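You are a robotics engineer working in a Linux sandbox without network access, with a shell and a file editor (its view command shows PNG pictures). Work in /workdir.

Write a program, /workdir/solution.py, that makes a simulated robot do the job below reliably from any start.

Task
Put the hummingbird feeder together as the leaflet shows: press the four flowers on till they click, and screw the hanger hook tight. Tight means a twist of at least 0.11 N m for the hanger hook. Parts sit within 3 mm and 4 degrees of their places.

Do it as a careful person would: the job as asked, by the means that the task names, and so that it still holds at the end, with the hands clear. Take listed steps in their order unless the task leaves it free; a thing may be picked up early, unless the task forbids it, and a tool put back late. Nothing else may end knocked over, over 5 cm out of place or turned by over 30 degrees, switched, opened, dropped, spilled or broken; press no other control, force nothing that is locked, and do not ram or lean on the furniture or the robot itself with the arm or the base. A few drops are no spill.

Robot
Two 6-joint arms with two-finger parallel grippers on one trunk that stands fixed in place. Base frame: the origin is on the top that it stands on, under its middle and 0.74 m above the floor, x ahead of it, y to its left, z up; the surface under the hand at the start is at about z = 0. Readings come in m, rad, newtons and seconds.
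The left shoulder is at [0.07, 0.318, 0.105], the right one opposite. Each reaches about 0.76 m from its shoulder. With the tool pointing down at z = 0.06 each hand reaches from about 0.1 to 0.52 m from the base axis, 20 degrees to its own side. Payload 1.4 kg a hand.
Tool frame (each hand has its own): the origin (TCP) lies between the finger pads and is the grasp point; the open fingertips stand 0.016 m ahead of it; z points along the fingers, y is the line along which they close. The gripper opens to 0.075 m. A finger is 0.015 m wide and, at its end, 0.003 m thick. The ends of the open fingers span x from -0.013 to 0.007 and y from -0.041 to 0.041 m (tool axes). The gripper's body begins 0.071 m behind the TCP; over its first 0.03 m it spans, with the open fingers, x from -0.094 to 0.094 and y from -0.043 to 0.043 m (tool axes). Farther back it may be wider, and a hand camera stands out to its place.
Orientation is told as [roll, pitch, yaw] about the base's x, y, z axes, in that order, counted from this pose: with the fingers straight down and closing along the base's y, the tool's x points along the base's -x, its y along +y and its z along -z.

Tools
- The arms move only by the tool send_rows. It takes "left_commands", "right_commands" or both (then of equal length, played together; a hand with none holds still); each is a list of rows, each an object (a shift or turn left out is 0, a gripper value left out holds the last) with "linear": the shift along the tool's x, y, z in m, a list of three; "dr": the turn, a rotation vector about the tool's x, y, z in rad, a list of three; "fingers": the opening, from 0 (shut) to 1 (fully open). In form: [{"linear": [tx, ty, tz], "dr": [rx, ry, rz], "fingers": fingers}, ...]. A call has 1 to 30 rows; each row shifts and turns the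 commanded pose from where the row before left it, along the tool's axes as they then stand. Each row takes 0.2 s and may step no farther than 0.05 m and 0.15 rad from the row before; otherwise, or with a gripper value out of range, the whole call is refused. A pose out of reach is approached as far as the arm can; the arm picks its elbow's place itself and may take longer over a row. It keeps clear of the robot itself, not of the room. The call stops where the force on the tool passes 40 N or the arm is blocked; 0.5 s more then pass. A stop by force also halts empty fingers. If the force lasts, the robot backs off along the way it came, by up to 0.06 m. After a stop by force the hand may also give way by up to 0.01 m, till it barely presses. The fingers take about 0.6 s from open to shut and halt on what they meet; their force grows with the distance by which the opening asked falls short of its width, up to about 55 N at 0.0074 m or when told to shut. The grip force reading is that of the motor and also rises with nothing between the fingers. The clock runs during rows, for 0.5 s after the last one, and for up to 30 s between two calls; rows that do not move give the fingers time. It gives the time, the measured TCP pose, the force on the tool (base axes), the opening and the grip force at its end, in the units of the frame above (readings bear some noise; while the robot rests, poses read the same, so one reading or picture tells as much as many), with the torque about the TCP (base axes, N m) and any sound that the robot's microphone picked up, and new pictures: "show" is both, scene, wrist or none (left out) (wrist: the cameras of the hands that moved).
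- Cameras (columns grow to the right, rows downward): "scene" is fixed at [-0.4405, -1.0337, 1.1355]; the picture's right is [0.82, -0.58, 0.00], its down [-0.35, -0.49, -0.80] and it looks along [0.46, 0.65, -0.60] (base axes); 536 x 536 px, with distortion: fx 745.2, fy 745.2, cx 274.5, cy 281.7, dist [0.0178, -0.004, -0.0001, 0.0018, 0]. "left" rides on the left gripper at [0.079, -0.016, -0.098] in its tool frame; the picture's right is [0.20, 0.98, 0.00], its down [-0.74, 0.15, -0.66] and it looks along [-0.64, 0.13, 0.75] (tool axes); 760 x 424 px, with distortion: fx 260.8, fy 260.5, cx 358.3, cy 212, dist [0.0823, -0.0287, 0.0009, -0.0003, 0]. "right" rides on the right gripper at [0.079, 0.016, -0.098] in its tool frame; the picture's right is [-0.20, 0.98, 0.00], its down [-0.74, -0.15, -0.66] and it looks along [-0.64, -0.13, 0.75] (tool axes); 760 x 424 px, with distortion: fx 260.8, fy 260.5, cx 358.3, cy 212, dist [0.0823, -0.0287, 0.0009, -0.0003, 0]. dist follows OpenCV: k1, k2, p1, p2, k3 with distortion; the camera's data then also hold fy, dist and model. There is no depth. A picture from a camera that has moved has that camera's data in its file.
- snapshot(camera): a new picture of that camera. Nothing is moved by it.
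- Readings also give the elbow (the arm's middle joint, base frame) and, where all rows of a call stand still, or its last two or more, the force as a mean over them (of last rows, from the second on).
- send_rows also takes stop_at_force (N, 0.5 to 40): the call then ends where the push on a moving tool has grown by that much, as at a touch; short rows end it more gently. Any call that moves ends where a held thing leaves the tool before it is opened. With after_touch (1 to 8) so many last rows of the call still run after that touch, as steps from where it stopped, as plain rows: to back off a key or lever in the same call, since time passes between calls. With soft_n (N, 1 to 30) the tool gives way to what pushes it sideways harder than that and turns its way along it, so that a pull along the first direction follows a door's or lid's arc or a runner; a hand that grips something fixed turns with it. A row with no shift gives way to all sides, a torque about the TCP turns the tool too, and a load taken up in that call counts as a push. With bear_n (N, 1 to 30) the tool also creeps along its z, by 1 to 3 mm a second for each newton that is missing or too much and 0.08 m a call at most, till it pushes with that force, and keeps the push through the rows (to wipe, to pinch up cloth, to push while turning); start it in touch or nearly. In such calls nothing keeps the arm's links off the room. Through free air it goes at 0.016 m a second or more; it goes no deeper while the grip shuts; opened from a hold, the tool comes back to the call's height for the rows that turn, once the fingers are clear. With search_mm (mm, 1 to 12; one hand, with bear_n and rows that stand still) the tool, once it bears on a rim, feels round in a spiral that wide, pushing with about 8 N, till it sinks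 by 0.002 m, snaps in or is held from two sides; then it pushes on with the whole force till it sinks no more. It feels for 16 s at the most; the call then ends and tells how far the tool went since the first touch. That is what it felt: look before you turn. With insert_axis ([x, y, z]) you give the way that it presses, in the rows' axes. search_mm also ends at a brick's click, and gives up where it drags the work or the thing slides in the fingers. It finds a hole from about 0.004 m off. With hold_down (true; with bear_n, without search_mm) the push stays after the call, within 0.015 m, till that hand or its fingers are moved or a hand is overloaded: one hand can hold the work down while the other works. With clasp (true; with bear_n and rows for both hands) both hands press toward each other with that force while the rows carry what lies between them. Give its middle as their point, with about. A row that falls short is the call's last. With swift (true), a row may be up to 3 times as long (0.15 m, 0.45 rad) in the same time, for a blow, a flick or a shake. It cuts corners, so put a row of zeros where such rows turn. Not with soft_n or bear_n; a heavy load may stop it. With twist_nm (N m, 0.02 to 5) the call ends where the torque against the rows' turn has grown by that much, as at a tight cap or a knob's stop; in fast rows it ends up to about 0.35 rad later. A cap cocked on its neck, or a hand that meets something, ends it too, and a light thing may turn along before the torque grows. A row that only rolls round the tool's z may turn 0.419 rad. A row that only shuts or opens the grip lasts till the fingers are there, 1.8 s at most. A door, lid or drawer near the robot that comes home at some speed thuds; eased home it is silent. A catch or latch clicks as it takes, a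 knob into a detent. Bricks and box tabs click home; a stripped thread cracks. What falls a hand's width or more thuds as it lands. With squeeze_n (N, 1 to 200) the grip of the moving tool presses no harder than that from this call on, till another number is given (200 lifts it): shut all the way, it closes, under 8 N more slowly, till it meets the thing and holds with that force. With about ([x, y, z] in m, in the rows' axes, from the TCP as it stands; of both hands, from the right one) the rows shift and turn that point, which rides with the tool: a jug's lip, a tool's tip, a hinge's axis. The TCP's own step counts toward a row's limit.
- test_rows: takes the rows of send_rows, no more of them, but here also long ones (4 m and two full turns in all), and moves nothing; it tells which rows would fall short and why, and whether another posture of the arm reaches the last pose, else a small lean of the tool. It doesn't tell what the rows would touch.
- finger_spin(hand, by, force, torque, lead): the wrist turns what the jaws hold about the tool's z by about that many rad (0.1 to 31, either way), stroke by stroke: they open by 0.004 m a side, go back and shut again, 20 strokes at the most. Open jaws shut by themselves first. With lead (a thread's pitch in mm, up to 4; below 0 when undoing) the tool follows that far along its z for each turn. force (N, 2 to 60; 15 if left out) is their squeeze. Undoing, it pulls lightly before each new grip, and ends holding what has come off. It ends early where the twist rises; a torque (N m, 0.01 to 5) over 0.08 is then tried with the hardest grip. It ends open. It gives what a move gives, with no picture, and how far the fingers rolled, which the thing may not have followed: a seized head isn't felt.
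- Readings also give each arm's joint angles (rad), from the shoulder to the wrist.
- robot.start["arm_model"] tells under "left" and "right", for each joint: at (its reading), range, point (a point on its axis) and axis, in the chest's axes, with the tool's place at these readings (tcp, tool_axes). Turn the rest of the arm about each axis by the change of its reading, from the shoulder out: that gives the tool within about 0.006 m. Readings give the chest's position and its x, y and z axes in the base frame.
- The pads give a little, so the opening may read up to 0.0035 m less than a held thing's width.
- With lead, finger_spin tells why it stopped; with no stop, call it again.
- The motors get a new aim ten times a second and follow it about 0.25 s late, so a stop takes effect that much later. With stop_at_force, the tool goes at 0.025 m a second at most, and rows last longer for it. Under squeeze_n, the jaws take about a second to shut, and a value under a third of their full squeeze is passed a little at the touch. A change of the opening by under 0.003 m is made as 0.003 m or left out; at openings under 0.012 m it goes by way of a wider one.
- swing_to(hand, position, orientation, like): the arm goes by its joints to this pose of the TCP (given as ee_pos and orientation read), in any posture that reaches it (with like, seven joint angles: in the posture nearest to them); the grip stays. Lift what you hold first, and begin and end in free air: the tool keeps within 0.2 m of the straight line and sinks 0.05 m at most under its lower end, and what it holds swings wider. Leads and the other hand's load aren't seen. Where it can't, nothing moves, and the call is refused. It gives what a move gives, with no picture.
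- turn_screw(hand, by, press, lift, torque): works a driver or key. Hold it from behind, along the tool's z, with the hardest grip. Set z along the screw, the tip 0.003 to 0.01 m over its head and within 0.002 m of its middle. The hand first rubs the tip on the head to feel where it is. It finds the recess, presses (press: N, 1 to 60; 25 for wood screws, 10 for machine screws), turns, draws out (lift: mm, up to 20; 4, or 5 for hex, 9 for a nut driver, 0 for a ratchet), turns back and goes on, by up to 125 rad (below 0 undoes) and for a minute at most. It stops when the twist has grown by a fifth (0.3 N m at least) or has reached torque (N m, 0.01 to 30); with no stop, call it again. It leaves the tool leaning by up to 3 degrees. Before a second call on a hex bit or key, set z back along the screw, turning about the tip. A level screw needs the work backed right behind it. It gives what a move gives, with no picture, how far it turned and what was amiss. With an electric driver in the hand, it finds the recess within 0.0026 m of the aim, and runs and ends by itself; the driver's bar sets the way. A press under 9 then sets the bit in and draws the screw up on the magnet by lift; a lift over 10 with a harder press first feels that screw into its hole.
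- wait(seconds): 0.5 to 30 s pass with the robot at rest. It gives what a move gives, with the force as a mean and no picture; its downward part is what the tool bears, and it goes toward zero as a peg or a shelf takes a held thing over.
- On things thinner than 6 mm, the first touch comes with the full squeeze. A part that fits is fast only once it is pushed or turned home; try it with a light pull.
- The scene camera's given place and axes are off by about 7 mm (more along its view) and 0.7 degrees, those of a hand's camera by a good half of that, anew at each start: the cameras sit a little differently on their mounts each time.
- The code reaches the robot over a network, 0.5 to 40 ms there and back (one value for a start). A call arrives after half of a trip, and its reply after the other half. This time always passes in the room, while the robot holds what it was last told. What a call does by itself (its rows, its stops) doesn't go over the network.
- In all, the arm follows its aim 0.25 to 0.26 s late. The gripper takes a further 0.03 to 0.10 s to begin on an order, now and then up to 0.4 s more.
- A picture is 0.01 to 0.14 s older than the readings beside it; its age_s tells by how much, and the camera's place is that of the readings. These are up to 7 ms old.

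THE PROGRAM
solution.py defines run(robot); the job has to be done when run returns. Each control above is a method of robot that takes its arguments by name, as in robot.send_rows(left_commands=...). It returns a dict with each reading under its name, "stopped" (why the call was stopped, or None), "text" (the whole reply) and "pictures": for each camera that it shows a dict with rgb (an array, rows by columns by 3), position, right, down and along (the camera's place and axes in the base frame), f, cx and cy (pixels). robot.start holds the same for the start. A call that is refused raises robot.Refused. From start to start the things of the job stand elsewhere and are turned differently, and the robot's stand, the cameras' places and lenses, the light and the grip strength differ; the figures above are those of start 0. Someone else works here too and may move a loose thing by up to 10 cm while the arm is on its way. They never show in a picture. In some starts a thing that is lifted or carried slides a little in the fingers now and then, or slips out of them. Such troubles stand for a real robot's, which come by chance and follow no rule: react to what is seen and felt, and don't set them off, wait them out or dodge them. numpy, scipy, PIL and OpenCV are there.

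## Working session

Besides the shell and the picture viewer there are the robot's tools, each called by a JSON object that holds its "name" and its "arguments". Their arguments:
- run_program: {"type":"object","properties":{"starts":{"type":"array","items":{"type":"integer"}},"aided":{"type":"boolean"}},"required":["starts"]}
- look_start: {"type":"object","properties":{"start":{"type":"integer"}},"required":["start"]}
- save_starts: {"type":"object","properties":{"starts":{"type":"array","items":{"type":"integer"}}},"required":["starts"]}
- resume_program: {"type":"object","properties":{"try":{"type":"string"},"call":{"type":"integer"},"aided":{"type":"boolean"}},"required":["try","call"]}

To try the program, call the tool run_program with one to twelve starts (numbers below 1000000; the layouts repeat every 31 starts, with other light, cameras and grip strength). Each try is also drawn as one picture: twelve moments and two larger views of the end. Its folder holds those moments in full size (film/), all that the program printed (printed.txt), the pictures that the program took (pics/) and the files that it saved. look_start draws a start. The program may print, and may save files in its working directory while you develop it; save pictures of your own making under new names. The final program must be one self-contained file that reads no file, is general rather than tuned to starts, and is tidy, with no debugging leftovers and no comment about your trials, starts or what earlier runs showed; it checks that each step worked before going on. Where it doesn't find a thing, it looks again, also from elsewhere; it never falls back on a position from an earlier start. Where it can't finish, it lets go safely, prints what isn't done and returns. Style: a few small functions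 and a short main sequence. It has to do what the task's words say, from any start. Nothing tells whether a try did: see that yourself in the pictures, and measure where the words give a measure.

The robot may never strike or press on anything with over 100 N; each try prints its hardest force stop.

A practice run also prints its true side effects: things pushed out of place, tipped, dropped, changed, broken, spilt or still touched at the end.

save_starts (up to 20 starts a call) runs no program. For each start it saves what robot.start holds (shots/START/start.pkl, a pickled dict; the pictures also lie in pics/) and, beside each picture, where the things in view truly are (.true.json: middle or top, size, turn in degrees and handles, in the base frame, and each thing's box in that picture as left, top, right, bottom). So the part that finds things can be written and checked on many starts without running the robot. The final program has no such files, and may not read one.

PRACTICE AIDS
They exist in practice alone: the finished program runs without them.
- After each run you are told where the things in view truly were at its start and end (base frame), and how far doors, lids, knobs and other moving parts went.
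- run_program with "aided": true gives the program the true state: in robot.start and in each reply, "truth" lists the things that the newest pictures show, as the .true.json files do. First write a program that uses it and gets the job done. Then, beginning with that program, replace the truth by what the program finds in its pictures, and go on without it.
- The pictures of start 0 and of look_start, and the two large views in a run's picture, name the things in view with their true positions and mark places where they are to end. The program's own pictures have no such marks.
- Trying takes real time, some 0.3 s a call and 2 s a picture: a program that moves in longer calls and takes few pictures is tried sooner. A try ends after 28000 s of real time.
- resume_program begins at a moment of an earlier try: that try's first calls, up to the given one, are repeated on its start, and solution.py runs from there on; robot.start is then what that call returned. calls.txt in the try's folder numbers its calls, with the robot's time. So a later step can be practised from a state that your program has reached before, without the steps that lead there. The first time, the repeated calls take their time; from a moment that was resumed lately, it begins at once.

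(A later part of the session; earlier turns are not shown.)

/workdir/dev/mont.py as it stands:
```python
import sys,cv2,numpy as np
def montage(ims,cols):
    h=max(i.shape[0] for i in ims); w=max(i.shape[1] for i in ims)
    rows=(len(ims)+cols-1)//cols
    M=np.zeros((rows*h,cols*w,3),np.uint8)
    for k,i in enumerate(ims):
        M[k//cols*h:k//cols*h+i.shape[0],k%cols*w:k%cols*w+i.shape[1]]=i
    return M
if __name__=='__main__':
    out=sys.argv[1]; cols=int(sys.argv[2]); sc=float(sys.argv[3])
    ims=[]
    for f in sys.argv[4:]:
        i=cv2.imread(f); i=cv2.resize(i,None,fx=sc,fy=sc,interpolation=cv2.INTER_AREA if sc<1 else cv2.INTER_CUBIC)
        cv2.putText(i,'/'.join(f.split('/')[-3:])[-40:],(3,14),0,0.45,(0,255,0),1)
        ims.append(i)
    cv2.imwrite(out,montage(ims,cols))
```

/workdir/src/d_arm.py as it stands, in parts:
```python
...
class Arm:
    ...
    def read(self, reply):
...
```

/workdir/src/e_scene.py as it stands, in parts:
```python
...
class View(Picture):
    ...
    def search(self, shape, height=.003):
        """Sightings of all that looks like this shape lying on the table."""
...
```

{"name": "run_program", "arguments": {"starts": [13,14,15,16,18,19,20,21,23,25,26,27], "aided": true}}

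```text
start 13: the program ran to its end; ended at 988 s after 622 calls; force stops 0; side effects: none; picture: runs/029_start13/film.png
truly, at the start (base frame, m): nectar dish middle [0.35, 0.13, 0.048], turned -90.0 degrees; perch ring middle [0.244, 0.369, 0.006], turned 92.0 degrees; feeder cover middle [0.532, -0.126, 0.015], turned -117.0 degrees; ant moat middle [0.309, 0.571, 0.013], turned 144.0 degrees; feeder flower middle [0.227, -0.04, 0.008], turned -48.0 degrees; feeder flower middle [0.2, 0.21, 0.008], turned 86.0 degrees; feeder flower middle [0.307, -0.083, 0.008], turned -6.0 degrees; hanger hook middle [0.3, 0.243, 0.012], turned 82.0 degrees; feeder leaflet middle [0.579, 0.258, 0.133], turned -100.0 degrees; hook block middle [0.395, 0.515, 0.01], turned -90.0 degrees; yellow plant label middle [0.441, 0.7, 0.03], turned -90.0 degrees; purple pot middle [0.352, 0.712, 0.037], turned -90.0 degrees
truly, at the end (base frame, m): nectar dish middle [0.292, 0.103, 0.048], turned -127.0 degrees; perch ring middle [0.291, 0.103, 0.024], turned -51.0 degrees; feeder cover middle [0.293, 0.102, 0.049], turned -97.0 degrees; ant moat middle [0.292, 0.103, 0.077], turned 12.0 degrees; feeder flower middle [0.33, 0.132, 0.054], turned -164.0 degrees; feeder flower middle [0.263, 0.14, 0.054], turned 114.0 degrees; feeder flower middle [0.322, 0.064, 0.054], turned -145.0 degrees; feeder flower middle [0.255, 0.073, 0.054], turned -62.0 degrees; hanger hook middle [0.292, 0.103, 0.149], turned -133.0 degrees; hook block middle [0.395, 0.515, 0.01], turned -90.0 degrees; feeder leaflet middle [0.579, 0.258, 0.133], turned -100.0 degrees; blue pot middle [0.265, 0.712, 0.037], turned -90.0 degrees
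p0@62 p1@133 p2@167 p3@201 p4@300 p5@344 p6@376 p7@408 p8@487 | The feeder is put together.

start 14: the program ran to its end; ended at 1162 s after 723 calls; force stops 0; side effects: none; picture: runs/029_start14/film.png
truly, at the start (base frame, m): nectar dish middle [0.381, 0.235, 0.048], turned 32.0 degrees; perch ring middle [0.361, 0.466, 0.006], turned -91.0 degrees; feeder cover middle [0.483, -0.032, 0.015], turned 7.0 degrees; ant moat middle [0.272, 0.676, 0.013], turned -145.0 degrees; feeder flower middle [0.309, 0.081, 0.008], turned -1.0 degrees; feeder flower middle [0.155, -0.161, 0.008], turned 15.0 degrees; feeder flower middle [0.135, 0.17, 0.008], turned -179.0 degrees; feeder flower middle [0.217, 0.265, 0.008], turned 2.0 degrees; hanger hook middle [0.181, 0.588, 0.009], turned 88.0 degrees; feeder leaflet middle [0.613, 0.316, 0.133], turned -89.0 degrees; hook block middle [0.395, 0.615, 0.01], turned -90.0 degrees
truly, at the end (base frame, m): nectar dish middle [0.368, 0.278, 0.048], turned -28.0 degrees; perch ring middle [0.368, 0.279, 0.024], turned -180.0 degrees; feeder cover middle [0.369, 0.279, 0.05], turned -8.0 degrees; ant moat middle [0.368, 0.278, 0.077], turned 47.0 degrees; feeder flower middle [0.398, 0.24, 0.054], turned -17.0 degrees; feeder flower middle [0.331, 0.25, 0.054], turned -35.0 degrees; feeder flower middle [0.407, 0.307, 0.054], turned -162.0 degrees; feeder flower middle [0.34, 0.317, 0.054], turned -81.0 degrees; hanger hook middle [0.368, 0.278, 0.149], turned 52.0 degrees; hook block middle [0.395, 0.615, 0.01], turned -90.0 degrees; feeder leaflet middle [0.613, 0.316, 0.133], turned -89.0 degrees
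truly, parts that move: side window handle turns from 0 (shut) to 90 (open) degrees: 0 at the start, 0 to 0 on the way, 0 at the end
p0@124 p1@155 p2@189 p3@222 p4@279 p5@456 p6@489 p7@522 p8@620 | The feeder is put together.

start 15: the program ran to its end; ended at 1822 s after 1176 calls; force stops 0; side effects: none; picture: runs/029_start15/film.png
truly, at the start (base frame, m): nectar dish middle [0.359, 0.138, 0.048], turned -175.0 degrees; perch ring middle [0.36, 0.405, 0.006], turned -90.0 degrees; feeder cover middle [0.448, -0.063, 0.015], turned -152.0 degrees; ant moat middle [0.163, 0.474, 0.013], turned -69.0 degrees; feeder flower middle [0.206, 0.399, 0.008], turned 108.0 degrees; feeder flower middle [0.29, -0.117, 0.008], turned 54.0 degrees; feeder flower middle [0.24, 0.066, 0.008], turned -48.0 degrees; feeder flower middle [0.134, -0.031, 0.008], turned 125.0 degrees; hanger hook middle [0.308, 0.427, 0.019], turned 158.0 degrees; feeder leaflet middle [0.592, 0.329, 0.133], turned -86.0 degrees; hook block middle [0.395, 0.565, 0.01], turned -90.0 degrees
truly, at the end (base frame, m): perch ring middle [0.346, 0.134, 0.024], turned -150.0 degrees; feeder cover middle [0.346, 0.133, 0.05], turned -111.0 degrees; feeder flower middle [0.366, 0.09, 0.054], turned -51.0 degrees; hanger hook middle [0.346, 0.134, 0.152], turned -119.0 degrees; hook block middle [0.395, 0.565, 0.01], turned -90.0 degrees; feeder leaflet middle [0.592, 0.329, 0.133], turned -86.0 degrees
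p0@61 p1@112 p2@147 <the feeder flower does not go on.> trouble@362 p2@438 p3@471 p4@588 p5@634 p6@680 p7@712 <the hanger hook does not sit right.> trouble@785 p7@914 <the hanger hook is not to be seen.> trouble@914 p7@1037 <the hanger hook is not to be seen.> trouble@1037 p7@1158 <the hanger hook is not where it was.> trouble@1174 | Not done: fitting the hanger hook, screwing the hook tight

start 16: the program ran to its end; ended at 1257 s after 861 calls; force stops 0; side effects: none; picture: runs/029_start16/film.png
truly, at the start (base frame, m): nectar dish middle [0.42, 0.151, 0.048], turned 77.0 degrees; perch ring middle [0.342, 0.399, 0.006], turned 144.0 degrees; feeder cover middle [0.17, -0.069, 0.015], turned -24.0 degrees; ant moat middle [0.537, 0.314, 0.013], turned 138.0 degrees; feeder flower middle [0.236, 0.079, 0.008], turned 167.0 degrees; feeder flower middle [0.21, 0.231, 0.008], turned -39.0 degrees; feeder flower middle [0.039, 0.103, 0.008], turned 61.0 degrees; hanger hook middle [0.555, 0.489, 0.009], turned -61.0 degrees; hook block middle [0.643, 0.368, 0.01], turned -135.0 degrees; feeder leaflet middle [0.643, 0.051, 0.133], turned -137.0 degrees; blue pot middle [0.691, 0.599, 0.037], turned -135.0 degrees; purple pot middle [0.752, 0.537, 0.037], turned -135.0 degrees
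truly, at the end (base frame, m): nectar dish middle [0.319, 0.193, 0.048], turned 32.0 degrees; perch ring middle [0.319, 0.194, 0.024], turned 58.0 degrees; feeder cover middle [0.319, 0.194, 0.05], turned 13.0 degrees; ant moat middle [0.319, 0.194, 0.077], turned 73.0 degrees; feeder flower middle [0.278, 0.219, 0.054], turned 99.0 degrees; feeder flower middle [0.344, 0.235, 0.054], turned -128.0 degrees; feeder flower middle [0.294, 0.153, 0.054], turned -86.0 degrees; feeder flower middle [0.36, 0.169, 0.054], turned 102.0 degrees; hanger hook middle [0.319, 0.193, 0.149], turned 86.0 degrees
truly, parts that move: side window handle turns from 0 (shut) to 90 (open) degrees: 0 at the start, 0 to 0 on the way, 0 at the end; side window casement turns from 0 (shut) to 80 (open) degrees: 0 at the start, 0 to 0 on the way, 0 at the end
p0@66 p1@116 p2@151 p3@182 p4@215 <the feeder flower does not go on.> trouble@363 p4@445 p5@601 p6@634 p7@666 p8@728 | The feeder is put together.

start 18: the program ran to its end; ended at 1587 s after 1033 calls; force stops 0; side effects: none; picture: runs/029_start18/film.png
truly, at the start (base frame, m): nectar dish middle [0.354, -0.218, 0.048], turned -112.0 degrees; perch ring middle [0.332, 0.046, 0.006], turned -92.0 degrees; feeder cover middle [0.427, -0.427, 0.015], turned 177.0 degrees; ant moat middle [0.101, 0.088, 0.013], turned 142.0 degrees; feeder flower middle [0.093, -0.053, 0.008], turned 40.0 degrees; feeder flower middle [0.468, -0.086, 0.008], turned 172.0 degrees; feeder flower middle [0.237, -0.39, 0.008], turned -45.0 degrees; feeder flower middle [0.307, -0.357, 0.008], turned -128.0 degrees; hanger hook middle [0.364, 0.249, 0.011], turned 140.0 degrees; yellow plant label middle [0.441,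 0.4, 0.03], turned -90.0 degrees; purple pot middle [0.352, 0.412, 0.037], turned -90.0 degrees; hook block middle [0.296, 0.236, 0.01], turned -75.0 degrees; pink plant label middle [0.439, 0.44, 0.03], turned -90.0 degrees; blue pot middle [0.265, 0.412, 0.037], turned -90.0 degrees; label stand middle [0.44, 0.46, 0.011], turned -90.0 degrees; purple plant label middle [0.439, 0.48, 0.03], turned -90.0 degrees
truly, at the end (base frame, m): nectar dish middle [0.343, -0.224, 0.048], turned -113.0 degrees; perch ring middle [0.342, -0.224, 0.024], turned -94.0 degrees; feeder cover middle [0.342, -0.224, 0.05], turned -169.0 degrees; ant moat middle [0.343, -0.224, 0.077], turned 66.0 degrees; feeder flower middle [0.382, -0.251, 0.054], turned 145.0 degrees; feeder flower middle [0.303, -0.197, 0.054], turned -10.0 degrees; feeder flower middle [0.316, -0.264, 0.054], turned -10.0 degrees; hanger hook middle [0.343, -0.224, 0.153], turned 153.0 degrees; blue pot middle [0.265, 0.412, 0.037], turned -90.0 degrees; purple pot middle [0.352, 0.412, 0.037], turned -90.0 degrees; pink pot middle [0.265, 0.5, 0.037], turned -90.0 degrees; hook block middle [0.296, 0.236, 0.01], turned -75.0 degrees; yellow pot middle [0.352, 0.5, 0.037], turned -90.0 degrees; yellow plant label middle [0.441, 0.4, 0.03], turned -90.0 degrees; pink plant label middle [0.439, 0.44, 0.03], turned -90.0 degrees; label stand middle [0.44, 0.46, 0.011], turned -90.0 degrees
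p0@62 p1@95 p2@129 p3@162 p4@197 p5@229 <the feeder flower does not go on.> trouble@384 p5@459 p6@542 p7@575 <the hanger hook does not sit right.> trouble@660 p7@789 <the hanger hook is not to be seen.> trouble@789 p7@914 <the hanger hook is not to be seen.> trouble@914 p7@1033 <the hanger hook is not to be seen.> trouble@1033 | Not done: fitting the hanger hook, screwing the hook tight

start 19: the program ran to its end; ended at 891 s after 551 calls; force stops 0; side effects: none; picture: runs/029_start19/film.png
truly, at the start (base frame, m): nectar dish middle [0.194, 0.149, 0.048], turned 85.0 degrees; perch ring middle [0.379, 0.41, 0.006], turned -89.0 degrees; feeder cover middle [0.454, -0.119, 0.015], turned 73.0 degrees; ant moat middle [0.159, 0.388, 0.013], turned 134.0 degrees; feeder flower middle [0.348, 0.022, 0.008], turned -154.0 degrees; feeder flower middle [0.281, -0.059, 0.008], turned 85.0 degrees; feeder flower middle [0.212, -0.07, 0.008], turned -36.0 degrees; feeder flower middle [0.404, 0.193, 0.008], turned -87.0 degrees; hanger hook middle [0.385, 0.37, 0.014], turned 111.0 degrees; feeder leaflet middle [0.614, 0.225, 0.133], turned -89.0 degrees; hook block middle [0.395, 0.565, 0.01], turned -90.0 degrees
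truly, at the end (base frame, m): nectar dish middle [0.173, 0.147, 0.048], turned 65.0 degrees; perch ring middle [0.174, 0.146, 0.024], turned 131.0 degrees; feeder cover middle [0.173, 0.148, 0.05], turned 113.0 degrees; ant moat middle [0.173, 0.147, 0.077], turned -22.0 degrees; feeder flower middle [0.154, 0.103, 0.054], turned 127.0 degrees; feeder flower middle [0.191, 0.192, 0.054], turned 53.0 degrees; feeder flower middle [0.128, 0.166, 0.054], turned 1.0 degrees; feeder flower middle [0.217, 0.129, 0.054], turned -90.0 degrees; hanger hook middle [0.173, 0.147, 0.149], turned -89.0 degrees; hook block middle [0.395, 0.565, 0.01], turned -90.0 degrees; feeder leaflet middle [0.614, 0.225, 0.133], turned -89.0 degrees
p0@67 p1@119 p2@154 p3@190 p4@258 p5@292 p6@324 p7@358 p8@425 | The feeder is put together.

start 20: the program ran to its end; ended at 1414 s after 939 calls; force stops 1, the hardest at 40 N; side effects: none; picture: runs/029_start20/film.png
truly, at the start (base frame, m): nectar dish middle [0.289, 0.101, 0.048], turned -95.0 degrees; perch ring middle [0.253, 0.305, 0.006], turned -89.0 degrees; feeder cover middle [0.427, -0.152, 0.015], turned -157.0 degrees; feeder flower middle [0.267, -0.168, 0.008], turned 113.0 degrees; feeder flower middle [0.062, 0.111, 0.008], turned 108.0 degrees; feeder flower middle [0.229, -0.083, 0.008], turned -74.0 degrees; feeder flower middle [0.08, -0.021, 0.008], turned -160.0 degrees; hanger hook middle [0.355, 0.295, 0.014], turned 39.0 degrees; feeder leaflet middle [0.562, 0.216, 0.133], turned -88.0 degrees; hook block middle [0.345, 0.515, 0.01], turned -90.0 degrees; yellow plant label middle [0.391, 0.7, 0.03], turned -90.0 degrees
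truly, at the end (base frame, m): nectar dish middle [0.292, 0.099, 0.048], turned -95.0 degrees; perch ring middle [0.293, 0.099, 0.024], turned 164.0 degrees; feeder cover middle [0.293, 0.1, 0.05], turned -92.0 degrees; ant moat middle [0.22, 0.474, 0.013], turned -45.0 degrees; feeder flower middle [0.255, -0.166, 0.008], turned 116.0 degrees; feeder flower middle [0.326, 0.065, 0.054], turned 149.0 degrees; feeder flower middle [0.26, 0.135, 0.054], turned -25.0 degrees; feeder flower middle [0.258, 0.067, 0.054], turned 86.0 degrees; hanger hook middle [0.257, -0.282, 0.009], turned -8.0 degrees; hook block middle [0.345, 0.515, 0.01], turned -90.0 degrees; feeder leaflet middle [0.562, 0.216, 0.133], turned -88.0 degrees; blue pot middle [0.215, 0.712, 0.037], turned -90.0 degrees; purple pot middle [0.302, 0.712, 0.037], turned -90.0 degrees; yellow plant label middle [0.391, 0.7, 0.03], turned -90.0 degrees
p0@66 <the left arm was stopped: stopped in row 1 (left hand): the f> trouble@79 p0@148 p1@203 p2@236 p3@271 p4@361 p5@396 <the feeder flower does not go on.> trouble@549 p5@624 <the right arm cannot reach that far.> trouble@644 p5@721 <the right arm cannot reach that far.> trouble@783 p5@859 <the right arm cannot reach that far.> trouble@927 | Not done: fitting the feeder flower, fitting the ant moat, fitting the hanger hook, screwing the hook tight

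start 21: the program ran to its end; ended at 1225 s after 768 calls; force stops 0; side effects: none; picture: runs/029_start21/film.png
truly, at the start (base frame, m): nectar dish middle [0.36, -0.266, 0.048], turned 82.0 degrees; perch ring middle [0.383, -0.049, 0.006], turned -86.0 degrees; feeder cover middle [0.271, -0.495, 0.015], turned 74.0 degrees; ant moat middle [0.143, 0.011, 0.013], turned 80.0 degrees; feeder flower middle [0.235, -0.299, 0.008], turned -72.0 degrees; feeder flower middle [0.208, -0.229, 0.008], turned -45.0 degrees; feeder flower middle [0.456, -0.409, 0.008], turned 154.0 degrees; feeder flower middle [0.396, -0.527, 0.008], turned -7.0 degrees; hanger hook middle [0.499, 0.06, 0.009], turned 108.0 degrees; yellow plant label middle [0.441, 0.3, 0.03], turned -90.0 degrees; purple pot middle [0.352, 0.312, 0.037], turned -90.0 degrees; pink plant label middle [0.439, 0.34, 0.03], turned -90.0 degrees; purple plant label middle [0.439, 0.38, 0.03], turned -90.0 degrees; label stand middle [0.44, 0.36, 0.011], turned -90.0 degrees; yellow pot middle [0.352, 0.4, 0.037], turned -90.0 degrees; blue plant label middle [0.439, 0.42, 0.03], turned -90.0 degrees
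truly, at the end (base frame, m): nectar dish middle [0.349, -0.267, 0.048], turned 82.0 degrees; perch ring middle [0.349, -0.266, 0.024], turned -105.0 degrees; feeder cover middle [0.349, -0.266, 0.05], turned 119.0 degrees; ant moat middle [0.349, -0.266, 0.077], turned 5.0 degrees; feeder flower middle [0.303, -0.253, 0.054], turned -86.0 degrees; feeder flower middle [0.396, -0.279, 0.054], turned -39.0 degrees; feeder flower middle [0.336, -0.312, 0.054], turned -121.0 degrees; feeder flower middle [0.362, -0.219, 0.054], turned 68.0 degrees; hanger hook middle [0.349, -0.267, 0.153], turned -27.0 degrees; blue pot middle [0.265, 0.312, 0.037], turned -90.0 degrees; pink pot middle [0.265, 0.4, 0.037], turned -90.0 degrees; purple pot middle [0.352, 0.312, 0.037], turned -90.0 degrees; yellow pot middle [0.352, 0.4, 0.037], turned -90.0 degrees; pink plant label middle [0.439, 0.34, 0.03], turned -90.0 degrees; purple plant label middle [0.439, 0.38, 0.03], turned -90.0 degrees; yellow plant label middle [0.441, 0.3, 0.03], turned -90.0 degrees
p0@63 p1@95 p2@130 p3@164 p4@198 p5@231 p6@262 p7@294 <the hanger hook does not sit right.> trouble@379 p7@513 <the hanger hook is not to be seen.> trouble@513 p7@642 <the hanger hook is not to be seen.> trouble@642 p7@768 <the hanger hook is not to be seen.> trouble@768 | Not done: fitting the hanger hook, screwing the hook tight

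start 23: the program ran to its end; ended at 1041 s after 675 calls; force stops 0; side effects: none; picture: runs/029_start23/film.png
truly, at the start (base frame, m): nectar dish middle [0.379, 0.207, 0.048], turned -97.0 degrees; perch ring middle [0.379, 0.422, 0.006], turned -1.0 degrees; feeder cover middle [0.396, 0.018, 0.015], turned 101.0 degrees; ant moat middle [0.208, 0.353, 0.013], turned 117.0 degrees; feeder flower middle [0.272, -0.041, 0.008], turned -176.0 degrees; feeder flower middle [0.204, -0.066, 0.008], turned 112.0 degrees; feeder flower middle [0.231, 0.133, 0.008], turned 147.0 degrees; feeder flower middle [0.095, 0.04, 0.008], turned -66.0 degrees; hanger hook middle [0.564, 0.593, 0.009], turned -29.0 degrees; feeder leaflet middle [0.624, 0.298, 0.133], turned -89.0 degrees; hook block middle [0.513, 0.595, 0.01], turned -54.0 degrees
truly, at the end (base frame, m): nectar dish middle [0.371, 0.208, 0.048], turned -98.0 degrees; perch ring middle [0.37, 0.208, 0.024], turned -58.0 degrees; feeder cover middle [0.371, 0.208, 0.05], turned 145.0 degrees; ant moat middle [0.371, 0.208, 0.077], turned 35.0 degrees; feeder flower middle [0.418, 0.216, 0.054], turned -113.0 degrees; feeder flower middle [0.363, 0.255, 0.054], turned 101.0 degrees; feeder flower middle [0.323, 0.2, 0.054], turned -160.0 degrees; feeder flower middle [0.379, 0.161, 0.054], turned 74.0 degrees; hanger hook middle [0.371, 0.208, 0.153], turned -61.0 degrees; feeder leaflet middle [0.623, 0.297, 0.133], turned -89.0 degrees
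truly, parts that move: side window handle turns from 0 (shut) to 90 (open) degrees: 0 at the start, 0 to 0 on the way, 0 at the end
p0@65 p1@97 p2@133 p3@164 p4@195 p5@227 p6@259 p7@292 <the left arm cannot reach that far.> trouble@303 p7@375 <the left arm cannot reach that far.> trouble@388 p7@461 <the hanger hook does not sit right.> trouble@550 p7@675 <the hanger hook is not to be seen.> trouble@675 | Not done: fitting the hanger hook, screwing the hook tight

start 25: the program ran to its end; ended at 974 s after 618 calls; force stops 0; side effects: none; picture: runs/029_start25/film.png
truly, at the start (base frame, m): nectar dish middle [0.363, 0.215, 0.048], turned -81.0 degrees; perch ring middle [0.227, 0.45, 0.006], turned 1.0 degrees; feeder cover middle [0.468, 0.005, 0.015], turned -76.0 degrees; ant moat middle [0.56, 0.614, 0.013], turned -74.0 degrees; feeder flower middle [0.136, 0.09, 0.008], turned 0.0 degrees; feeder flower middle [0.205, 0.232, 0.008], turned 95.0 degrees; feeder flower middle [0.307, -0.05, 0.008], turned 140.0 degrees; feeder flower middle [0.132, -0.024, 0.008], turned 14.0 degrees; hanger hook middle [0.219, 0.606, 0.011], turned 90.0 degrees; feeder leaflet middle [0.584, 0.33, 0.133], turned -91.0 degrees; hook block middle [0.395, 0.615, 0.01], turned -90.0 degrees
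truly, at the end (base frame, m): nectar dish middle [0.248, 0.129, 0.048], turned -140.0 degrees; perch ring middle [0.248, 0.13, 0.024], turned -120.0 degrees; feeder cover middle [0.248, 0.13, 0.05], turned -167.0 degrees; ant moat middle [0.249, 0.13, 0.077], turned -173.0 degrees; feeder flower middle [0.208, 0.155, 0.054], turned -29.0 degrees; feeder flower middle [0.289, 0.105, 0.054], turned 137.0 degrees; feeder flower middle [0.274, 0.171, 0.054], turned 89.0 degrees; feeder flower middle [0.223, 0.089, 0.054], turned -29.0 degrees; hanger hook middle [0.248, 0.129, 0.149], turned 63.0 degrees; feeder leaflet middle [0.584, 0.33, 0.133], turned -91.0 degrees; hook block middle [0.395, 0.615, 0.01], turned -90.0 degrees
p0@64 p1@117 p2@152 p3@186 p4@219 p5@264 p6@296 p7@399 p8@486 | The feeder is put together.

start 26: the program ran to its end; ended at 1132 s after 722 calls; force stops 1, the hardest at 40 N; side effects: none; picture: runs/029_start26/film.png
truly, at the start (base frame, m): nectar dish middle [0.309, 0.216, 0.048], turned -90.0 degrees; perch ring middle [0.226, 0.443, 0.006], turned 94.0 degrees; feeder cover middle [0.343, 0.035, 0.015], turned -82.0 degrees; ant moat middle [0.17, 0.597, 0.013], turned 7.0 degrees; feeder flower middle [0.171, 0.132, 0.008], turned 94.0 degrees; feeder flower middle [0.304, -0.154, 0.008], turned -116.0 degrees; feeder flower middle [0.16, 0.033, 0.008], turned 120.0 degrees; feeder flower middle [0.443, -0.088, 0.008], turned -133.0 degrees; hanger hook middle [0.298, 0.523, 0.011], turned 46.0 degrees; feeder leaflet middle [0.621, 0.305, 0.133], turned -91.0 degrees; hook block middle [0.395, 0.615, 0.01], turned -90.0 degrees
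truly, at the end (base frame, m): nectar dish middle [0.312, 0.215, 0.048], turned -90.0 degrees; perch ring middle [0.313, 0.214, 0.024], turned 30.0 degrees; feeder cover middle [0.15, 0.068, 0.015], turned -114.0 degrees; ant moat middle [0.17, 0.597, 0.013], turned 7.0 degrees; feeder flower middle [0.105, 0.052, 0.019], turned 36.0 degrees; feeder flower middle [0.304, -0.154, 0.008], turned -116.0 degrees; feeder flower middle [0.133, 0.113, 0.019], turned 126.0 degrees; feeder flower middle [0.167, 0.023, 0.019], turned -89.0 degrees; hanger hook middle [0.135, -0.076, 0.009], turned -172.0 degrees; hook block middle [0.395, 0.615, 0.01], turned -90.0 degrees; feeder leaflet middle [0.621, 0.305, 0.133], turned -91.0 degrees
truly, parts that move: side window handle turns from 0 (shut) to 90 (open) degrees: 0 at the start, 0 to 0 on the way, 0 at the end
p0@61 p1@181 p2@214 p3@248 p4@280 <the left arm was stopped: stopped in row 1 (left hand): the f> trouble@334 <the dish is not to be seen.> trouble@471 <the dish is not to be seen.> trouble@596 <the dish is not to be seen.> trouble@722 | Not done: fitting the feeder flower, fitting the feeder flower, fitting the ant moat, fitting the hanger hook, screwing the hook tight

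start 27: the program ran to its end; ended at 853 s after 508 calls; force stops 0; side effects: none; picture: runs/029_start27/film.png
truly, at the start (base frame, m): nectar dish middle [0.317, 0.13, 0.048], turned 165.0 degrees; perch ring middle [0.233, 0.353, 0.006], turned -96.0 degrees; feeder cover middle [0.331, -0.151, 0.015], turned 80.0 degrees; ant moat middle [0.31, 0.615, 0.013], turned 161.0 degrees; feeder flower middle [0.164, 0.134, 0.008], turned 122.0 degrees; feeder flower middle [0.461, 0.001, 0.008], turned 63.0 degrees; feeder flower middle [0.219, -0.004, 0.008], turned -29.0 degrees; feeder flower middle [0.137, -0.014, 0.008], turned 67.0 degrees; hanger hook middle [0.316, 0.393, 0.015], turned -180.0 degrees; feeder leaflet middle [0.603, 0.189, 0.133], turned -92.0 degrees; hook block middle [0.395, 0.515, 0.01], turned -90.0 degrees; yellow plant label middle [0.441, 0.7, 0.03], turned -90.0 degrees; purple pot middle [0.352, 0.712, 0.037], turned -90.0 degrees; blue pot middle [0.265, 0.712, 0.037], turned -90.0 degrees
truly, at the end (base frame, m): nectar dish middle [0.315, 0.125, 0.048], turned 164.0 degrees; perch ring middle [0.386, 0.245, 0.028], turned -23.0 degrees; feeder cover middle [0.331, -0.151, 0.015], turned 80.0 degrees; ant moat middle [0.31, 0.615, 0.013], turned 161.0 degrees; feeder flower middle [0.164, 0.134, 0.008], turned 122.0 degrees; feeder flower middle [0.219, -0.004, 0.008], turned -29.0 degrees; feeder flower middle [0.137, -0.014, 0.008], turned 67.0 degrees; hanger hook middle [0.174, -0.119, 0.009], turned -180.0 degrees; hook block middle [0.395, 0.515, 0.01], turned -90.0 degrees; blue pot middle [0.265, 0.712, 0.037], turned -90.0 degrees; feeder leaflet middle [0.603, 0.189, 0.133], turned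 -92.0 degrees
p0@60 <the perch ring is not where it was.> trouble@114 p0@243 <the left arm was stopped: out of reach.> trouble@343 p0@408 <the perch ring is not where it was.> trouble@423 p0@488 <the perch ring is not where it was.> trouble@506 | Not done: fitting the perch ring, fitting the feeder cover, fitting the feeder flower, fitting the feeder flower, fitting the feeder flower, fitting t
```

```bash
cd /workdir; grep -h "pulled\|placed hanger" runs/029_*/log.txt | sed -E 's/ +/ /g; s/ dish \[[^]]*\]//' | cut -c1-150; python - <<'E'
import sys,glob;sys.path.insert(0,'/workdir/dev')
import cv2
from mont import montage
ims=[cv2.imread(sorted(glob.glob(f'/workdir/runs/029_start{s}/fit*_placed.jpg'))[-1]) for s in(15,18,21,23,13,14)]
cv2.imwrite('/tmp/m.png',montage(ims,3))
E
```

```text
 [464 677s] pulled 11.0 rise 0.5 share 0.87 e[ 0.5 0.1 11. ] 0.0d f[-6 3 -7] w3.1 | true z 107 tilt 2 off [ 1 -5] t0
 [480 696s] pulled 6.5 rise 6.6 share 0.83 e[-1.8 -0.3 6.5] 1.4d f[ -6 4 -11] w3.1 | true z 100 tilt 1 off [ 2 -1] t1
 placed hanger hook 0.75 [-5.6 1.7 -4.4] tilt [ 0.2 -0. ]
 [599 889s] pulled 11.4 rise 0.4 share 0.86 e[-0.4 0.3 11.4] 0.2d f[-7 1 -6] w3.4 | true z 107 tilt 1 off [1 2] t0
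 [614 909s] pulled 3.3 rise 3.2 share 0.78 e[-2.8 0.7 3.3] 2.2d f[ -8 1 -10] w3.4 | true z 97 tilt 1 off [3 0] t1
 placed hanger hook 0.64 [-6. 0.2 -4.9] tilt [-0.7 -0.2]
 [764 1095s] pulled 11.1 rise -0.0 share 0.82 e[-1. 1.5 11.1] 0.3d f[-6 1 -6] w3.2 | true z 107 tilt 3 off [-5 -2] t0
 [779 1116s] pulled 2.6 rise 2.6 share 0.76 e[-3.8 2.5 2.6] 2.7d f[ -7 2 -10] w3.2 | true z 97 tilt 2 off [ 3 -2] t2
 placed hanger hook 0.21 [-1.9 -1.3 0. ] tilt [-2.3 -0.7]
 [722 975s] pulled 5.5 rise 4.6 share 0.78 e[-1.2 0.5 5.5] 1.6d f[ -6 2 -10] w3.2 | true z 98 tilt 2 off [ 3 -1] t2
 placed hanger hook 0.8 [-6.2 1.6 -3.1] tilt [ 0.2 -0.4]
 [654 932s] pulled 4.1 rise 4.4 share 0.86 e[-3.5 -0.6 4.1] 2.5d f[ -6 -5 -10] w3.4 | true z 98 tilt 2 off [3 2] t2
 placed hanger hook 0.14 [-1.8 -1.6 -0.7] tilt [-0.4 -0.8]
 [418 613s] pulled 7.0 rise 6.0 share 0.75 e[-2.3 2.1 7. ] 1.4d f[ -4 1 -10] w3.5 | true z 100 tilt 1 off [ 2 -2] t1
 placed hanger hook 0.7 [-3.5 1.2 -4.2] tilt [-0.4 1.6]
 [373 548s] pulled 3.4 rise 3.6 share 0.83 e[-2.7 0. 3.4] 2.1d f[ -7 -2 -10] w3.2 | true z 97 tilt 2 off [4 0] t2
 placed hanger hook 0.18 [0.4 0.8 1.2] tilt [-0.2 -0.5]
 [544 831s] pulled 3.3 rise 2.5 share 0.82 e[-2. 0.9 3.3] 2.0d f[-10 1 -11] w3.4 | true z 98 tilt 2 off [3 0] t2
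 placed hanger hook 0.76 [-5.9 0.7 -5.4] tilt [-0.2 0. ]
 [480 686s] pulled 4.1 rise 4.3 share 0.69 e[-1.3 3.9 4.1] 2.4d f[ -7 1 -10] w3.2 | true z 99 tilt 1 off [1 0] t1
 placed hanger hook 0.75 [-5.5 1.5 -3.6] tilt [-0.1 0.8]
```

View /tmp/m.png

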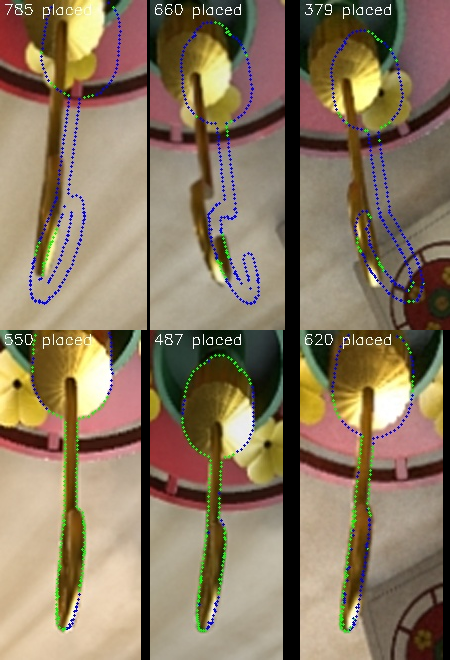

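```bash
cd /workdir && cat dev/pecks.py; for s in 15 16 18 20; do echo "--- $s"; awk '/take feeder flower/{n=NR} {a[NR]=$0} /^Trouble: the feeder flower does not/{if(!d){for(i=n;i<=NR;i++) if (a[i]~/take|down -|press|spot feeder 0|vantage/) print substr(a[i],1,170); d=1}}' runs/029_start$s/log.txt | sed -E 's/ +/ /g; s/ dish \[[^]]*\]//' | head -24; done
```

```text
"""per flower/hook/moat/cover: pecks needed, and the errors at the first peck"""
import sys,re,numpy as np
for run in sys.argv[1:]:
    T=open(run+'/log.txt').read();out=[]
    for blk in T.split(' take ')[1:]:
        name=blk.split()[1]
        if 'spot feeder 0' not in blk and 'spot feeder 1' not in blk: continue
        after=blk.split('] shut')[-1].split('] stroke')[0]
        if 'spot feeder 0' not in after: continue
        pe=[p for p in after.split('   held') if '] down' in p]
        if not pe: continue
        m=re.search(r'down (-?\d+) e\[\s*(\S+)\s+(\S+)\s+(\S+?)\s*\].*true z (\d+) tilt (\d+)(?: off \[\s*(\S+)\s+(\S+)\])?',pe[0])
        dz=sum(float(re.findall(r'-?\d+\.\d*',p.split('[')[1])[2]) for p in after.split('   held')[1:] if after.index(p)<=after.index(pe[0]))
        fl={'flower':46.2,'cover':35.3,'moat':63.8,'ring':18,'hook':94}[name]
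        out.append(f"{name[:4]} n{len(pe)}"+(f" z{int(m[5])-fl-int(m[1])-float(m[4]):+.1f}({dz:+.1f}) xy{m[7]},{m[8]}" if m and name in('flower','hook') else ''))
    print(run[-11:],'; '.join(out))
--- 15
 take feeder flower left cost 0.31 pitch 0 [0.79 0.21 2.02 0.9 1.56 1.26]
 vantage [0. 0. 0.] -0.95
 vantage [0. 0.06 0. ] -0.73
 spot feeder 0.74 0.74 [ 0.5 -0.1 0.6]
 spot feeder 0.69 0.69 [-0.7 -0.7 0.8]
 [172 268s] down -4 e[-1.3 0.4 9.9] 0.4d f[ 4 -1 12] w28.4 | true z 53 tilt 2 off [-2 3] t0
 [173 270s] press 10 e[ 0.2 0.7 -0.4] 0.2d f[ 2 -1 15] w28.4 | true z 53 tilt 2 off [-2 3] t0
 [174 272s] press 16 e[ 0.4 1. -1. ] 0.4d f[ 1 -1 21] w28.4 | true z 53 tilt 2 off [-2 3] t0
 [175 273s] press 21 e[-0.1 0.9 -2.1] 0.4d f[ 0 0 24] w28.4 | true z 53 tilt 2 off [-2 3] t0
 [176 275s] press 26 e[-1.6 1.4 -3.2] 0.7d f[ 1 -1 27] w28.4 | true z 53 tilt 2 off [-2 3] t0
 spot feeder 0.74 0.74 [-0.2 0.2 -0.2]
 [186 286s] down -4 e[-1.1 1.1 10.5] 0.5d f[ 2 -1 13] w28.4 | true z 52 tilt 5 off [-1 3] t0
 [187 288s] press 10 e[ 0.3 0.4 -0.4] 0.2d f[ 2 -1 15] w28.4 | true z 52 tilt 5 off [-1 3] t0
 [188 289s] press 16 e[-0. 0.1 -0.8] 0.3d f[-1 0 18] w28.4 | true z 52 tilt 5 off [-1 3] t0
 [189 291s] press 21 e[ 0.1 0.4 -1.3] 0.3d f[ 0 -1 23] w28.4 | true z 52 tilt 5 off [-1 3] t0
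 [190 292s] press 26 e[-1. 1.3 -3.3] 0.7d f[ 0 1 28] w28.4 | true z 52 tilt 5 off [-1 3] t0
 spot feeder 0.79 0.79 [-0.6 -0.1 0.4]
 [198 301s] down -4 e[-0.7 -0.8 4.8] 0.7d f[ 2 -1 7] w28.4 | true z 46 tilt 6 off [0 0] t0
 [199 303s] press 10 e[ 0.6 0.9 -1.1] 0.3d f[-2 0 12] w28.4 | true z 45 tilt 6 off [0 0] t0
 [200 304s] press 16 e[ 0.3 0.8 -1.7] 0.4d f[ 0 0 18] w28.4 | true z 45 tilt 6 off [0 0] t0
 [201 306s] press 21 e[ 0.4 1.1 -2.2] 0.4d f[ 0 -1 23] w28.4 | true z 45 tilt 6 off [0 0] t0
 [202 308s] press 26 e[-0.4 1.4 -4.4] 0.8d f[-3 0 27] w28.4 | true z 45 tilt 6 off [0 0] t0
 spot feeder 0.8 0.8 [-0.1 0.5 -0.3]
 [210 317s] down -4 e[ 0.4 -0.4 11. ] 0.9d f[ 5 -1 14] w28.4 | true z 51 tilt 6 off [2 3] t0
--- 16
 take feeder flower left cost 0.29 pitch 10 [0.92 0.51 1.56 0.85 1.55 0.1 ]
 vantage [0. 0. 0.] -0.97
 vantage [0. 0.06 0.04] -0.78
 spot feeder 0.72 0.72 [0.8 1.6 0.6]
 spot feeder 0.78 0.78 [-2.3 0.1 -0.8]
 spot feeder 0.78 0.78 [ 0.7 -0.9 0.1]
 spot feeder 0.81 0.81 [-0.1 0.1 -0.2]
 spot feeder 0.82 0.82 [-0.7 0.4 0.1]
 spot feeder 0.81 0.81 [ 0.8 -0.6 0. ]
 spot feeder 0.79 0.79 [-0.7 0.6 -0.4]
 vantage [0. 0.06 0.04] -0.77
 spot feeder 0.72 0.72 [ 1.7 -0.4 1. ]
 spot feeder 0.78 0.78 [-1.8 0.4 -0.5]
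 spot feeder 0.82 0.82 [ 0.3 -1.7 -0.4]
 spot feeder 0.81 0.81 [0.6 1.5 0.5]
 spot feeder 0.82 0.82 [ 0. -0.5 0.3]
 spot feeder 0.79 0.79 [-1.2 -0.3 -0.7]
 spot feeder 0.8 0.8 [1.3 0.4 0.4]
 vantage [0. 0.06 0.04] -0.77
 spot feeder 0.71 0.71 [ 0.9 -0.1 0.4]
 spot feeder 0.81 0.81 [-2. 0.5 -0.4]
 spot feeder 0.8 0.8 [-0.1 -0.1 -0.3]
 spot feeder 0.84 0.84 [0.3 0.2 0.4]
 spot feeder 0.82 0.82 [ 0. 0.4 -0.7]
--- 18
 take feeder flower right cost 0.62 pitch 0 [1.29 0.12 2.13 0.93 1.56 0.74]
 vantage [0. 0. 0.] -0.95
 vantage [0.04 0. 0. ] -0.65
 spot feeder 0.63 0.63 [ 0.9 -2.2 1.5]
 spot feeder 0.56 0.56 [-0.5 1.1 -0.6]
 spot feeder 0.57 0.57 [-0.3 -0.1 -0.6]
 spot feeder 0.55 0.55 [-0.3 -0.7 0. ]
 spot feeder 0.56 0.56 [-0. 0.1 0.6]
 spot feeder 0.54 0.54 [-0.3 0.3 -0.7]
 spot feeder 0.57 0.57 [0.4 0.1 0.3]
 vantage [0.04 0. 0. ] -0.76
 spot feeder 0.8 0.8 [ 0.7 -0.5 0.4]
 spot feeder 0.68 0.68 [ 0.8 -0.1 -0.2]
 [301 418s] down -4 e[-0.3 1.8 12.1] 0.4d f[ 3 5 15] w28.5 | true z 53 tilt 1 off [-1 5] t0
 spot feeder 0.66 0.66 [-0.7 -0.2 -0.5]
 [308 426s] down -4 e[-0.4 -0.3 12.5] 0.8d f[ 5 0 13] w28.5 | true z 53 tilt 2 off [-2 -3] t0
 spot feeder 0.64 0.64 [-0.1 0. 0.4]
 [316 435s] down -4 e[-0.9 1.2 12. ] 0.3d f[ 1 3 11] w28.5 | true z 53 tilt 1 off [1 3] t0
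 spot feeder 0.68 0.68 [ 1.1 -0.3 0.1]
 [324 443s] down -4 e[-1.6 0.7 11.7] 0.2d f[ 2 5 13] w28.5 | true z 53 tilt 0 off [-4 2] t0
 spot feeder 0.65 0.65 [-0.8 -0. 0. ]
 [331 451s] down -4 e[-0.6 0.2 11.6] 0.4d f[ 3 3 14] w28.5 | true z 53 tilt 0 off [ 1 -3] t0
 spot feeder 0.67 0.67 [ 0.4 -0.5 -0.2]
 [339 459s] down -4 e[-0.8 -0.4 11.7] 0.4d f[ 3 1 12] w28.5 | true z 53 tilt 1 off [1 2] t0
--- 20
 take feeder flower left cost 0.66 pitch 20 [1.16 0.81 1.07 0.89 1.59 0.11]
 vantage [0. 0. 0.] -0.94
 vantage [0. 0. 0.04] -0.83
 spot feeder 0.61 0.61 [-0. -0.4 0.5]
 spot feeder 0.74 0.74 [-2.2 1.6 -1. ]
 spot feeder 0.79 0.79 [ 0.8 0.5 -0.2]
 spot feeder 0.77 0.77 [ 0.4 -0.5 -0.1]
 spot feeder 0.76 0.76 [-0. -0.5 0.3]
 spot feeder 0.77 0.77 [ 0.4 0.3 -0.4]
 spot feeder 0.78 0.78 [-1. 0.4 -0.6]
 vantage [0. 0. 0.04] -0.84
 spot feeder 0.62 0.62 [ 1.9 -1.7 1.3]
 spot feeder 0.77 0.77 [-2.1 1. -1.2]
 spot feeder 0.76 0.76 [ 1. -0. 0.3]
 spot feeder 0.76 0.76 [-0.7 0.3 -0.7]
 spot feeder 0.78 0.78 [ 1.1 -0.9 0.5]
 spot feeder 0.74 0.74 [-1.2 0.6 -0.2]
 spot feeder 0.75 0.75 [ 1.2 -0.5 0.1]
 vantage [0. 0. 0.04] -0.83
 spot feeder 0.63 0.63 [ 1. -0.7 1. ]
 spot feeder 0.76 0.76 [-1.2 1. -0.8]
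 spot feeder 0.78 0.78 [-0.5 -0.2 -0.6]
 spot feeder 0.76 0.76 [ 1. -0.3 0.4]
 spot feeder 0.75 0.75 [-0.4 0.4 -0.5]
```

```bash
cd /workdir && cat > dev/pk.py <<'E'
"""python dev/pk.py RUN...: per offered flower, the true offset and height at the end of each peck"""
import sys,re
for run in sys.argv[1:]:
    T=open(run+'/log.txt').read()
    for blk in T.split(' take ')[1:]:
        if not blk.startswith('feeder flower') or '] shut' not in blk: continue
        after=blk.split('] shut')[-1];pe=[p for p in after.split('   held') if '] down' in p and 'spot feeder 0' in p]
        if not pe: continue
        o=[]
        for p in pe:
            d=re.findall(r'\[(\d+) \d+s\] down (-?\d+) e\[\s*(\S+)\s+(\S+)\s+(\S+?)\s*\].*true z (\d+) tilt (\d+)(?: off \[\s*(\S+)\s+(\S+)\])?',p)[-1]
            o.append(f"{d[7]},{d[8]}z{d[5]}m{float(d[4])+int(d[1]):.0f}"+(f't{d[6]}' if int(d[6])>3 else '')+('P'+str(p.count('] press')) if 'press' in p else '')+('!' if 'snap' in p else ''))
        if len(pe)>1: print(run[-7:],re.search(r'\[(\d+) ',pe[0])[1],blk.split('\n')[0].split()[2],blk.split('\n')[0].split()[6],' '.join(o))
        else: print('.',end='')
E
python dev/pk.py runs/029_*
```

```text
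.start13 243 left 10 0,1z46m15 0,1z46m15 0,0z46m15 0,1z46m16 0,0z46m15 0,0z46m16 1,0z47m0P2!
start13 322 left 0 2,-2z53m5P4 1,0z47m0P2!
..start14 245 left 0 0,3z53m6P4 1,2z53m6P4 0,1z47m0P2!
start14 304 left 0 5,-1z53m6P4 -1,-4z55m8 1,1z59m13 8,1z52m7t4P4 -1,-5z55m10t5 8,2z52m7t5P4 -1,0z58m12 5,1z53m7P4 5,4z52m7P4 -4,2z58m12 5,0z52m8t5 9,5z52m7t5P4 -4,1z53m7P4 1,0z47m2P2!
.start15 170 left 0 -2,3z53m6P4 -1,3z52m6t5P4 0,0z46m1t6P4 2,3z51m7t6P4 -2,3z52m8t7 0,0z45m3t7P4 0,5z52m8t6 -2,-1z52m9t8 4,2z51m8t7 -3,3z52m9t7 1,-1z46m3t6P4 4,5z50m9t8 -2,-2z52m8t4 4,1z52m8t5 -2,3z52m7t5P4 1,-2z52m7t4P4 5,3z52m7t4P4 -2,1z52m6t4P4
.start15 496 left 10 -1,1z46m16 -1,1z46m16 -1,0z46m16 -1,0z46m17 -1,0z46m16 -1,0z46m16 2,2z53m7P4 0,-4z53m7P4 5,-1z53m7P4 0,0z46m1P2!
start15 611 left 10 -2,2z53m6P4 0,0z46m0P2!
start15 658 left 10 -2,1z53m6P4 1,0z47m-0P2!
..start16 237 left 10 0,-1z46m16 0,-1z46m16 0,0z46m16 0,0z46m16 0,2z61m16 0,0z46m16 0,0z46m16 0,0z46m16 0,0z46m15 0,1z62m16 0,0z46m16 0,1z46m16 0,0z62m17 0,1z46m17 -1,1z46m16 -1,0z46m17 0,0z46m17 0,0z62m17
start16 466 left 10 -1,0z46m15 0,0z46m16 0,0z46m16 0,0z46m16 -1,0z62m16 0,0z46m17 32,-10z46m1P4 32,-15z46m0P4 -11,35z46m0P4 30,-12z46m0P4 -11,30z46m0P4 37,-10z46m0P4 0,-1z47m1P2!
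....start18 253 right 0 0,0z46m15 0,0z46m16 -1,1z62m16 0,0z61m16 -4,1z61m17 2,1z61m17t4 -1,5z53m8 -2,-3z53m8 1,3z53m8 -4,2z53m8 1,-3z53m8 1,2z53m8 -6,-1z62m16 2,-2z62m16 -5,4z61m17 -1,-3z61m18 3,5z61m17t4 -7,1z61m17t4
start18 481 right 0 -1,0z46m15 -1,0z46m16 -2,1z62m16 -1,1z62m16 -3,1z62m18 0,1z62m17 -1,3z53m8 0,0z47m2P2!
.start19 236 left 10 -3,1z53m6t4P4 0,0z47m-1P2!
...start20 294 left 0 -2,0z61m16 -4,2z61m16 -2,0z61m16 -4,2z61m17t4 -2,2z61m16t4 0,1z46m18 -1,4z51m7t5P4 -1,-1z46m2t5P2!
.start20 421 left 20 -1,0z46m14 -1,0z46m14 -1,0z46m15 -1,0z46m15 -1,0z46m15 -1,-1z46m15 -1,-1z46m16 -1,-3z62m16 0,0z46m16 -3,2z62m15 -1,0z46m16 -1,0z46m16 -1,0z46m16 -1,0z46m17 -1,3z62m17 0,-1z46m17 -1,-1z46m17 -2,-1z62m17
start20 744 right 10 0,0z46m15 0,0z46m15 0,-2z62m15 0,0z46m16 0,-2z62m15 3,1z61m16
start20 883 right 10 0,-1z46m15 1,-4z62m16 0,-1z46m16 3,2z62m17 1,1z62m16 2,-3z62m16
..........start25 242 left 10 2,-3z53m7P4 1,1z46m0P2!
....
```

```bash
cd /workdir && awk '/\[29[0-9] /{f=1} /\[36[0-9] /{f=0} f' runs/029_start14/log.txt | grep -v "press [12][61]" | sed -E 's/ +/ /g; s/ dish \[[^]]*\]//' | cut -c1-120 | head -60; grep -B8 "\[304 " runs/029_start14/log.txt | grep take; grep "take" runs/029_start14/log.txt
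```

```text
 [290 453s] down 0 e[-0.3 0.3 -0.3] 0.4d f[1 1 3] w49.9 
 [291 454s] shut e[-0.4 0.5 -0.6] 0.3d f[1 1 5] w28.2 | true z 0 tilt 0
 vantage [0.04 0. 0. ] -0.74
 routes [0.0, 0.0, 0.0, 0.0, 0.0, 0.0]
 held 0.81 [ 1.1 0.3 -0.4 12.6 5. 17.2]
 spot feeder 0.66 0.66 [-0.2 -0.8 -0.3]
 held 0.86 [ 0.3 0.1 -0.6 -13. -26.4 -13.9]
 spot feeder 0.65 0.65 [ 0.8 -1.3 0.3]
 [304 474s] down 13 e[-0.5 -3.2 -0.9] 0.4d f[-1 0 2] w28.2 | true z 59 tilt 1 off [ 2 -3] t0
 [305 476s] down 5 e[ 1.9 -0.9 1.8] 0.4d f[ 1 -2 3] w28.2 | true z 53 tilt 2 off [ 5 -1] t0
 [306 477s] down -4 e[ 1.6 -0.8 9.5] 1.2d f[ 2 -2 12] w28.2 | true z 53 tilt 2 off [ 5 -1] t0
 [307 478s] press 10 e[-0.1 0.8 -0.5] 0.3d f[ 0 -1 13] w28.2 | true z 53 tilt 2 off [ 5 -1] t0
 held 0.94 [ 0.2 -0.2 -0.4 -15.8 -14. -0.2]
 spot feeder 0.72 0.72 [-0.9 0.7 0.1]
 [316 489s] down 13 e[-1.2 0.1 -1.5] 0.6d f[ 6 -3 1] w28.2 | true z 58 tilt 2 off [0 1] t0
 [317 491s] down 4 e[-1.5 -3.7 4.6] 0.9d f[ 1 -3 7] w28.2 | true z 55 tilt 3 off [-1 -3] t0
 [318 492s] down -4 e[-1.7 -4. 12.4] 0.9d f[ 4 -4 14] w28.2 | true z 55 tilt 3 off [-1 -4] t0
 held 0.85 [ 0.3 -0.1 -0.5 28.6 -28.6 -1242. ]
 spot feeder 0.72 0.72 [ 0.5 -0.2 -0.3]
 [324 498s] down 14 e[-1.8 0.4 0.1] 0.7d f[ 8 -3 3] w28.2 | true z 60 tilt 3 off [1 2] t0
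 [325 499s] down 5 e[-1.8 0.2 8.4] 0.5d f[ 1 -2 9] w28.2 | true z 59 tilt 3 off [1 1] t0
 held 0.89 [ 0.2 0.1 -0.2 40.8 -43.9 -1259.1]
 spot feeder 0.71 0.71 [-0.1 -0.5 -0. ]
 [330 504s] down 13 e[-1.9 -0.7 1. ] 0.3d f[ 0 -2 6] w28.2 | true z 60 tilt 3 off [2 2] t0
 [331 505s] down 5 e[ 3.4 -1.1 2.4] 1.0d f[ 1 -1 6] w28.2 | true z 53 tilt 4 off [8 1] t0
 [332 507s] down -4 e[ 3.7 -0.5 10.8] 1.1d f[ 4 -1 14] w28.2 | true z 52 tilt 4 off [8 1] t0
 [333 508s] press 10 e[ 0.2 -0.2 -0.5] 0.1d f[-1 -2 14] w28.2 | true z 52 tilt 4 off [8 1] t0
 held 0.83 [ 0.1 -0. -0.1 -3.6 -9. -35.1]
 spot feeder 0.72 0.72 [-0.2 0.2 -0. ]
 [343 520s] down 15 e[1.6 0.8 0.9] 0.5d f[0 1 3] w28.2 | true z 60 tilt 3 off [1 2] t0
 [344 521s] down 5 e[-0.6 -5.6 5. ] 1.1d f[1 0 8] w28.2 | true z 55 tilt 5 off [-1 -5] t0
 [345 523s] down -4 e[-0.8 -5.4 13.5] 1.1d f[ 3 -3 16] w28.2 | true z 55 tilt 5 off [-1 -5] t0
 held 0.86 [ 0.2 0. -0.2 46.4 -36.1 -1229. ]
 spot feeder 0.71 0.71 [ 0. 0. -0.2]
 [350 528s] down 13 e[0.8 0.1 0.8] 0.3d f[1 0 3] w28.2 | true z 59 tilt 4 off [5 2] t0
 [351 529s] down 5 e[ 4.1 -0.5 3. ] 1.2d f[2 1 5] w28.2 | true z 52 tilt 4 off [9 2] t0
 [352 531s] down -4 e[ 4.4 -0.7 11.4] 1.9d f[ 4 2 14] w28.2 | true z 52 tilt 5 off [8 2] t0
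 [353 532s] press 10 e[ 0.5 -0.1 -0.5] 0.1d f[ 0 -1 12] w28.2 | true z 52 tilt 5 off [8 3] t0
 vantage [-0.04 0.06 0. ] -0.7
 routes [0.0, 0.0, 0.0, 0.0, 0.0, 0.0]
 held 0.96 [ 0. -0.2 0.3 14.2 5.9 -13.9]
 spot feeder 0.72 0.72 [-0.3 -0.3 0.7]
 held 0.94 [ -0.1 0.1 -0.2 32.4 -25.6 -1242.9]
 spot feeder 0.72 0.72 [ 0.5 0.6 -0.4]
 take perch ring left cost 0.28 pitch 0 [-0.19  0.2   2.05  0.89  1.6  -0.62]
 take feeder cover left cost 0.78 pitch 20 [ 0.68  0.96  0.77  1.04  1.56 -0.11]
 take feeder flower left cost 0.26 pitch 10 [ 0.74  0.28  1.9   0.77  1.59 -0.05]
 take feeder flower left cost 0.25 pitch 0 [ 0.1  -0.23  2.45  0.91  1.6   0.61]
 take feeder flower left cost 0.32 pitch 0 [ 0.92 -0.26  2.47  0.92  1.59  0.65]
 take feeder flower left cost 0.46 pitch 10 [1.38 0.84 1.   1.1  1.6  0.07]
 take ant moat left cost 0.36 pitch 10 [-1.06  0.64  1.34  0.98  1.7   0.49]
 take hanger hook left cost 0.38 pitch 0 [-1.29  0.19  2.03  0.9   1.62  1.81]
 take hanger hook left cost 0.32 pitch 33 [ 1.08 -0.29  2.55  0.29  1.6   0.  ]
 take hanger hook left cost 0.63 pitch 20 [ 1.24 -0.08  1.99  0.88  1.72  0.36]
```

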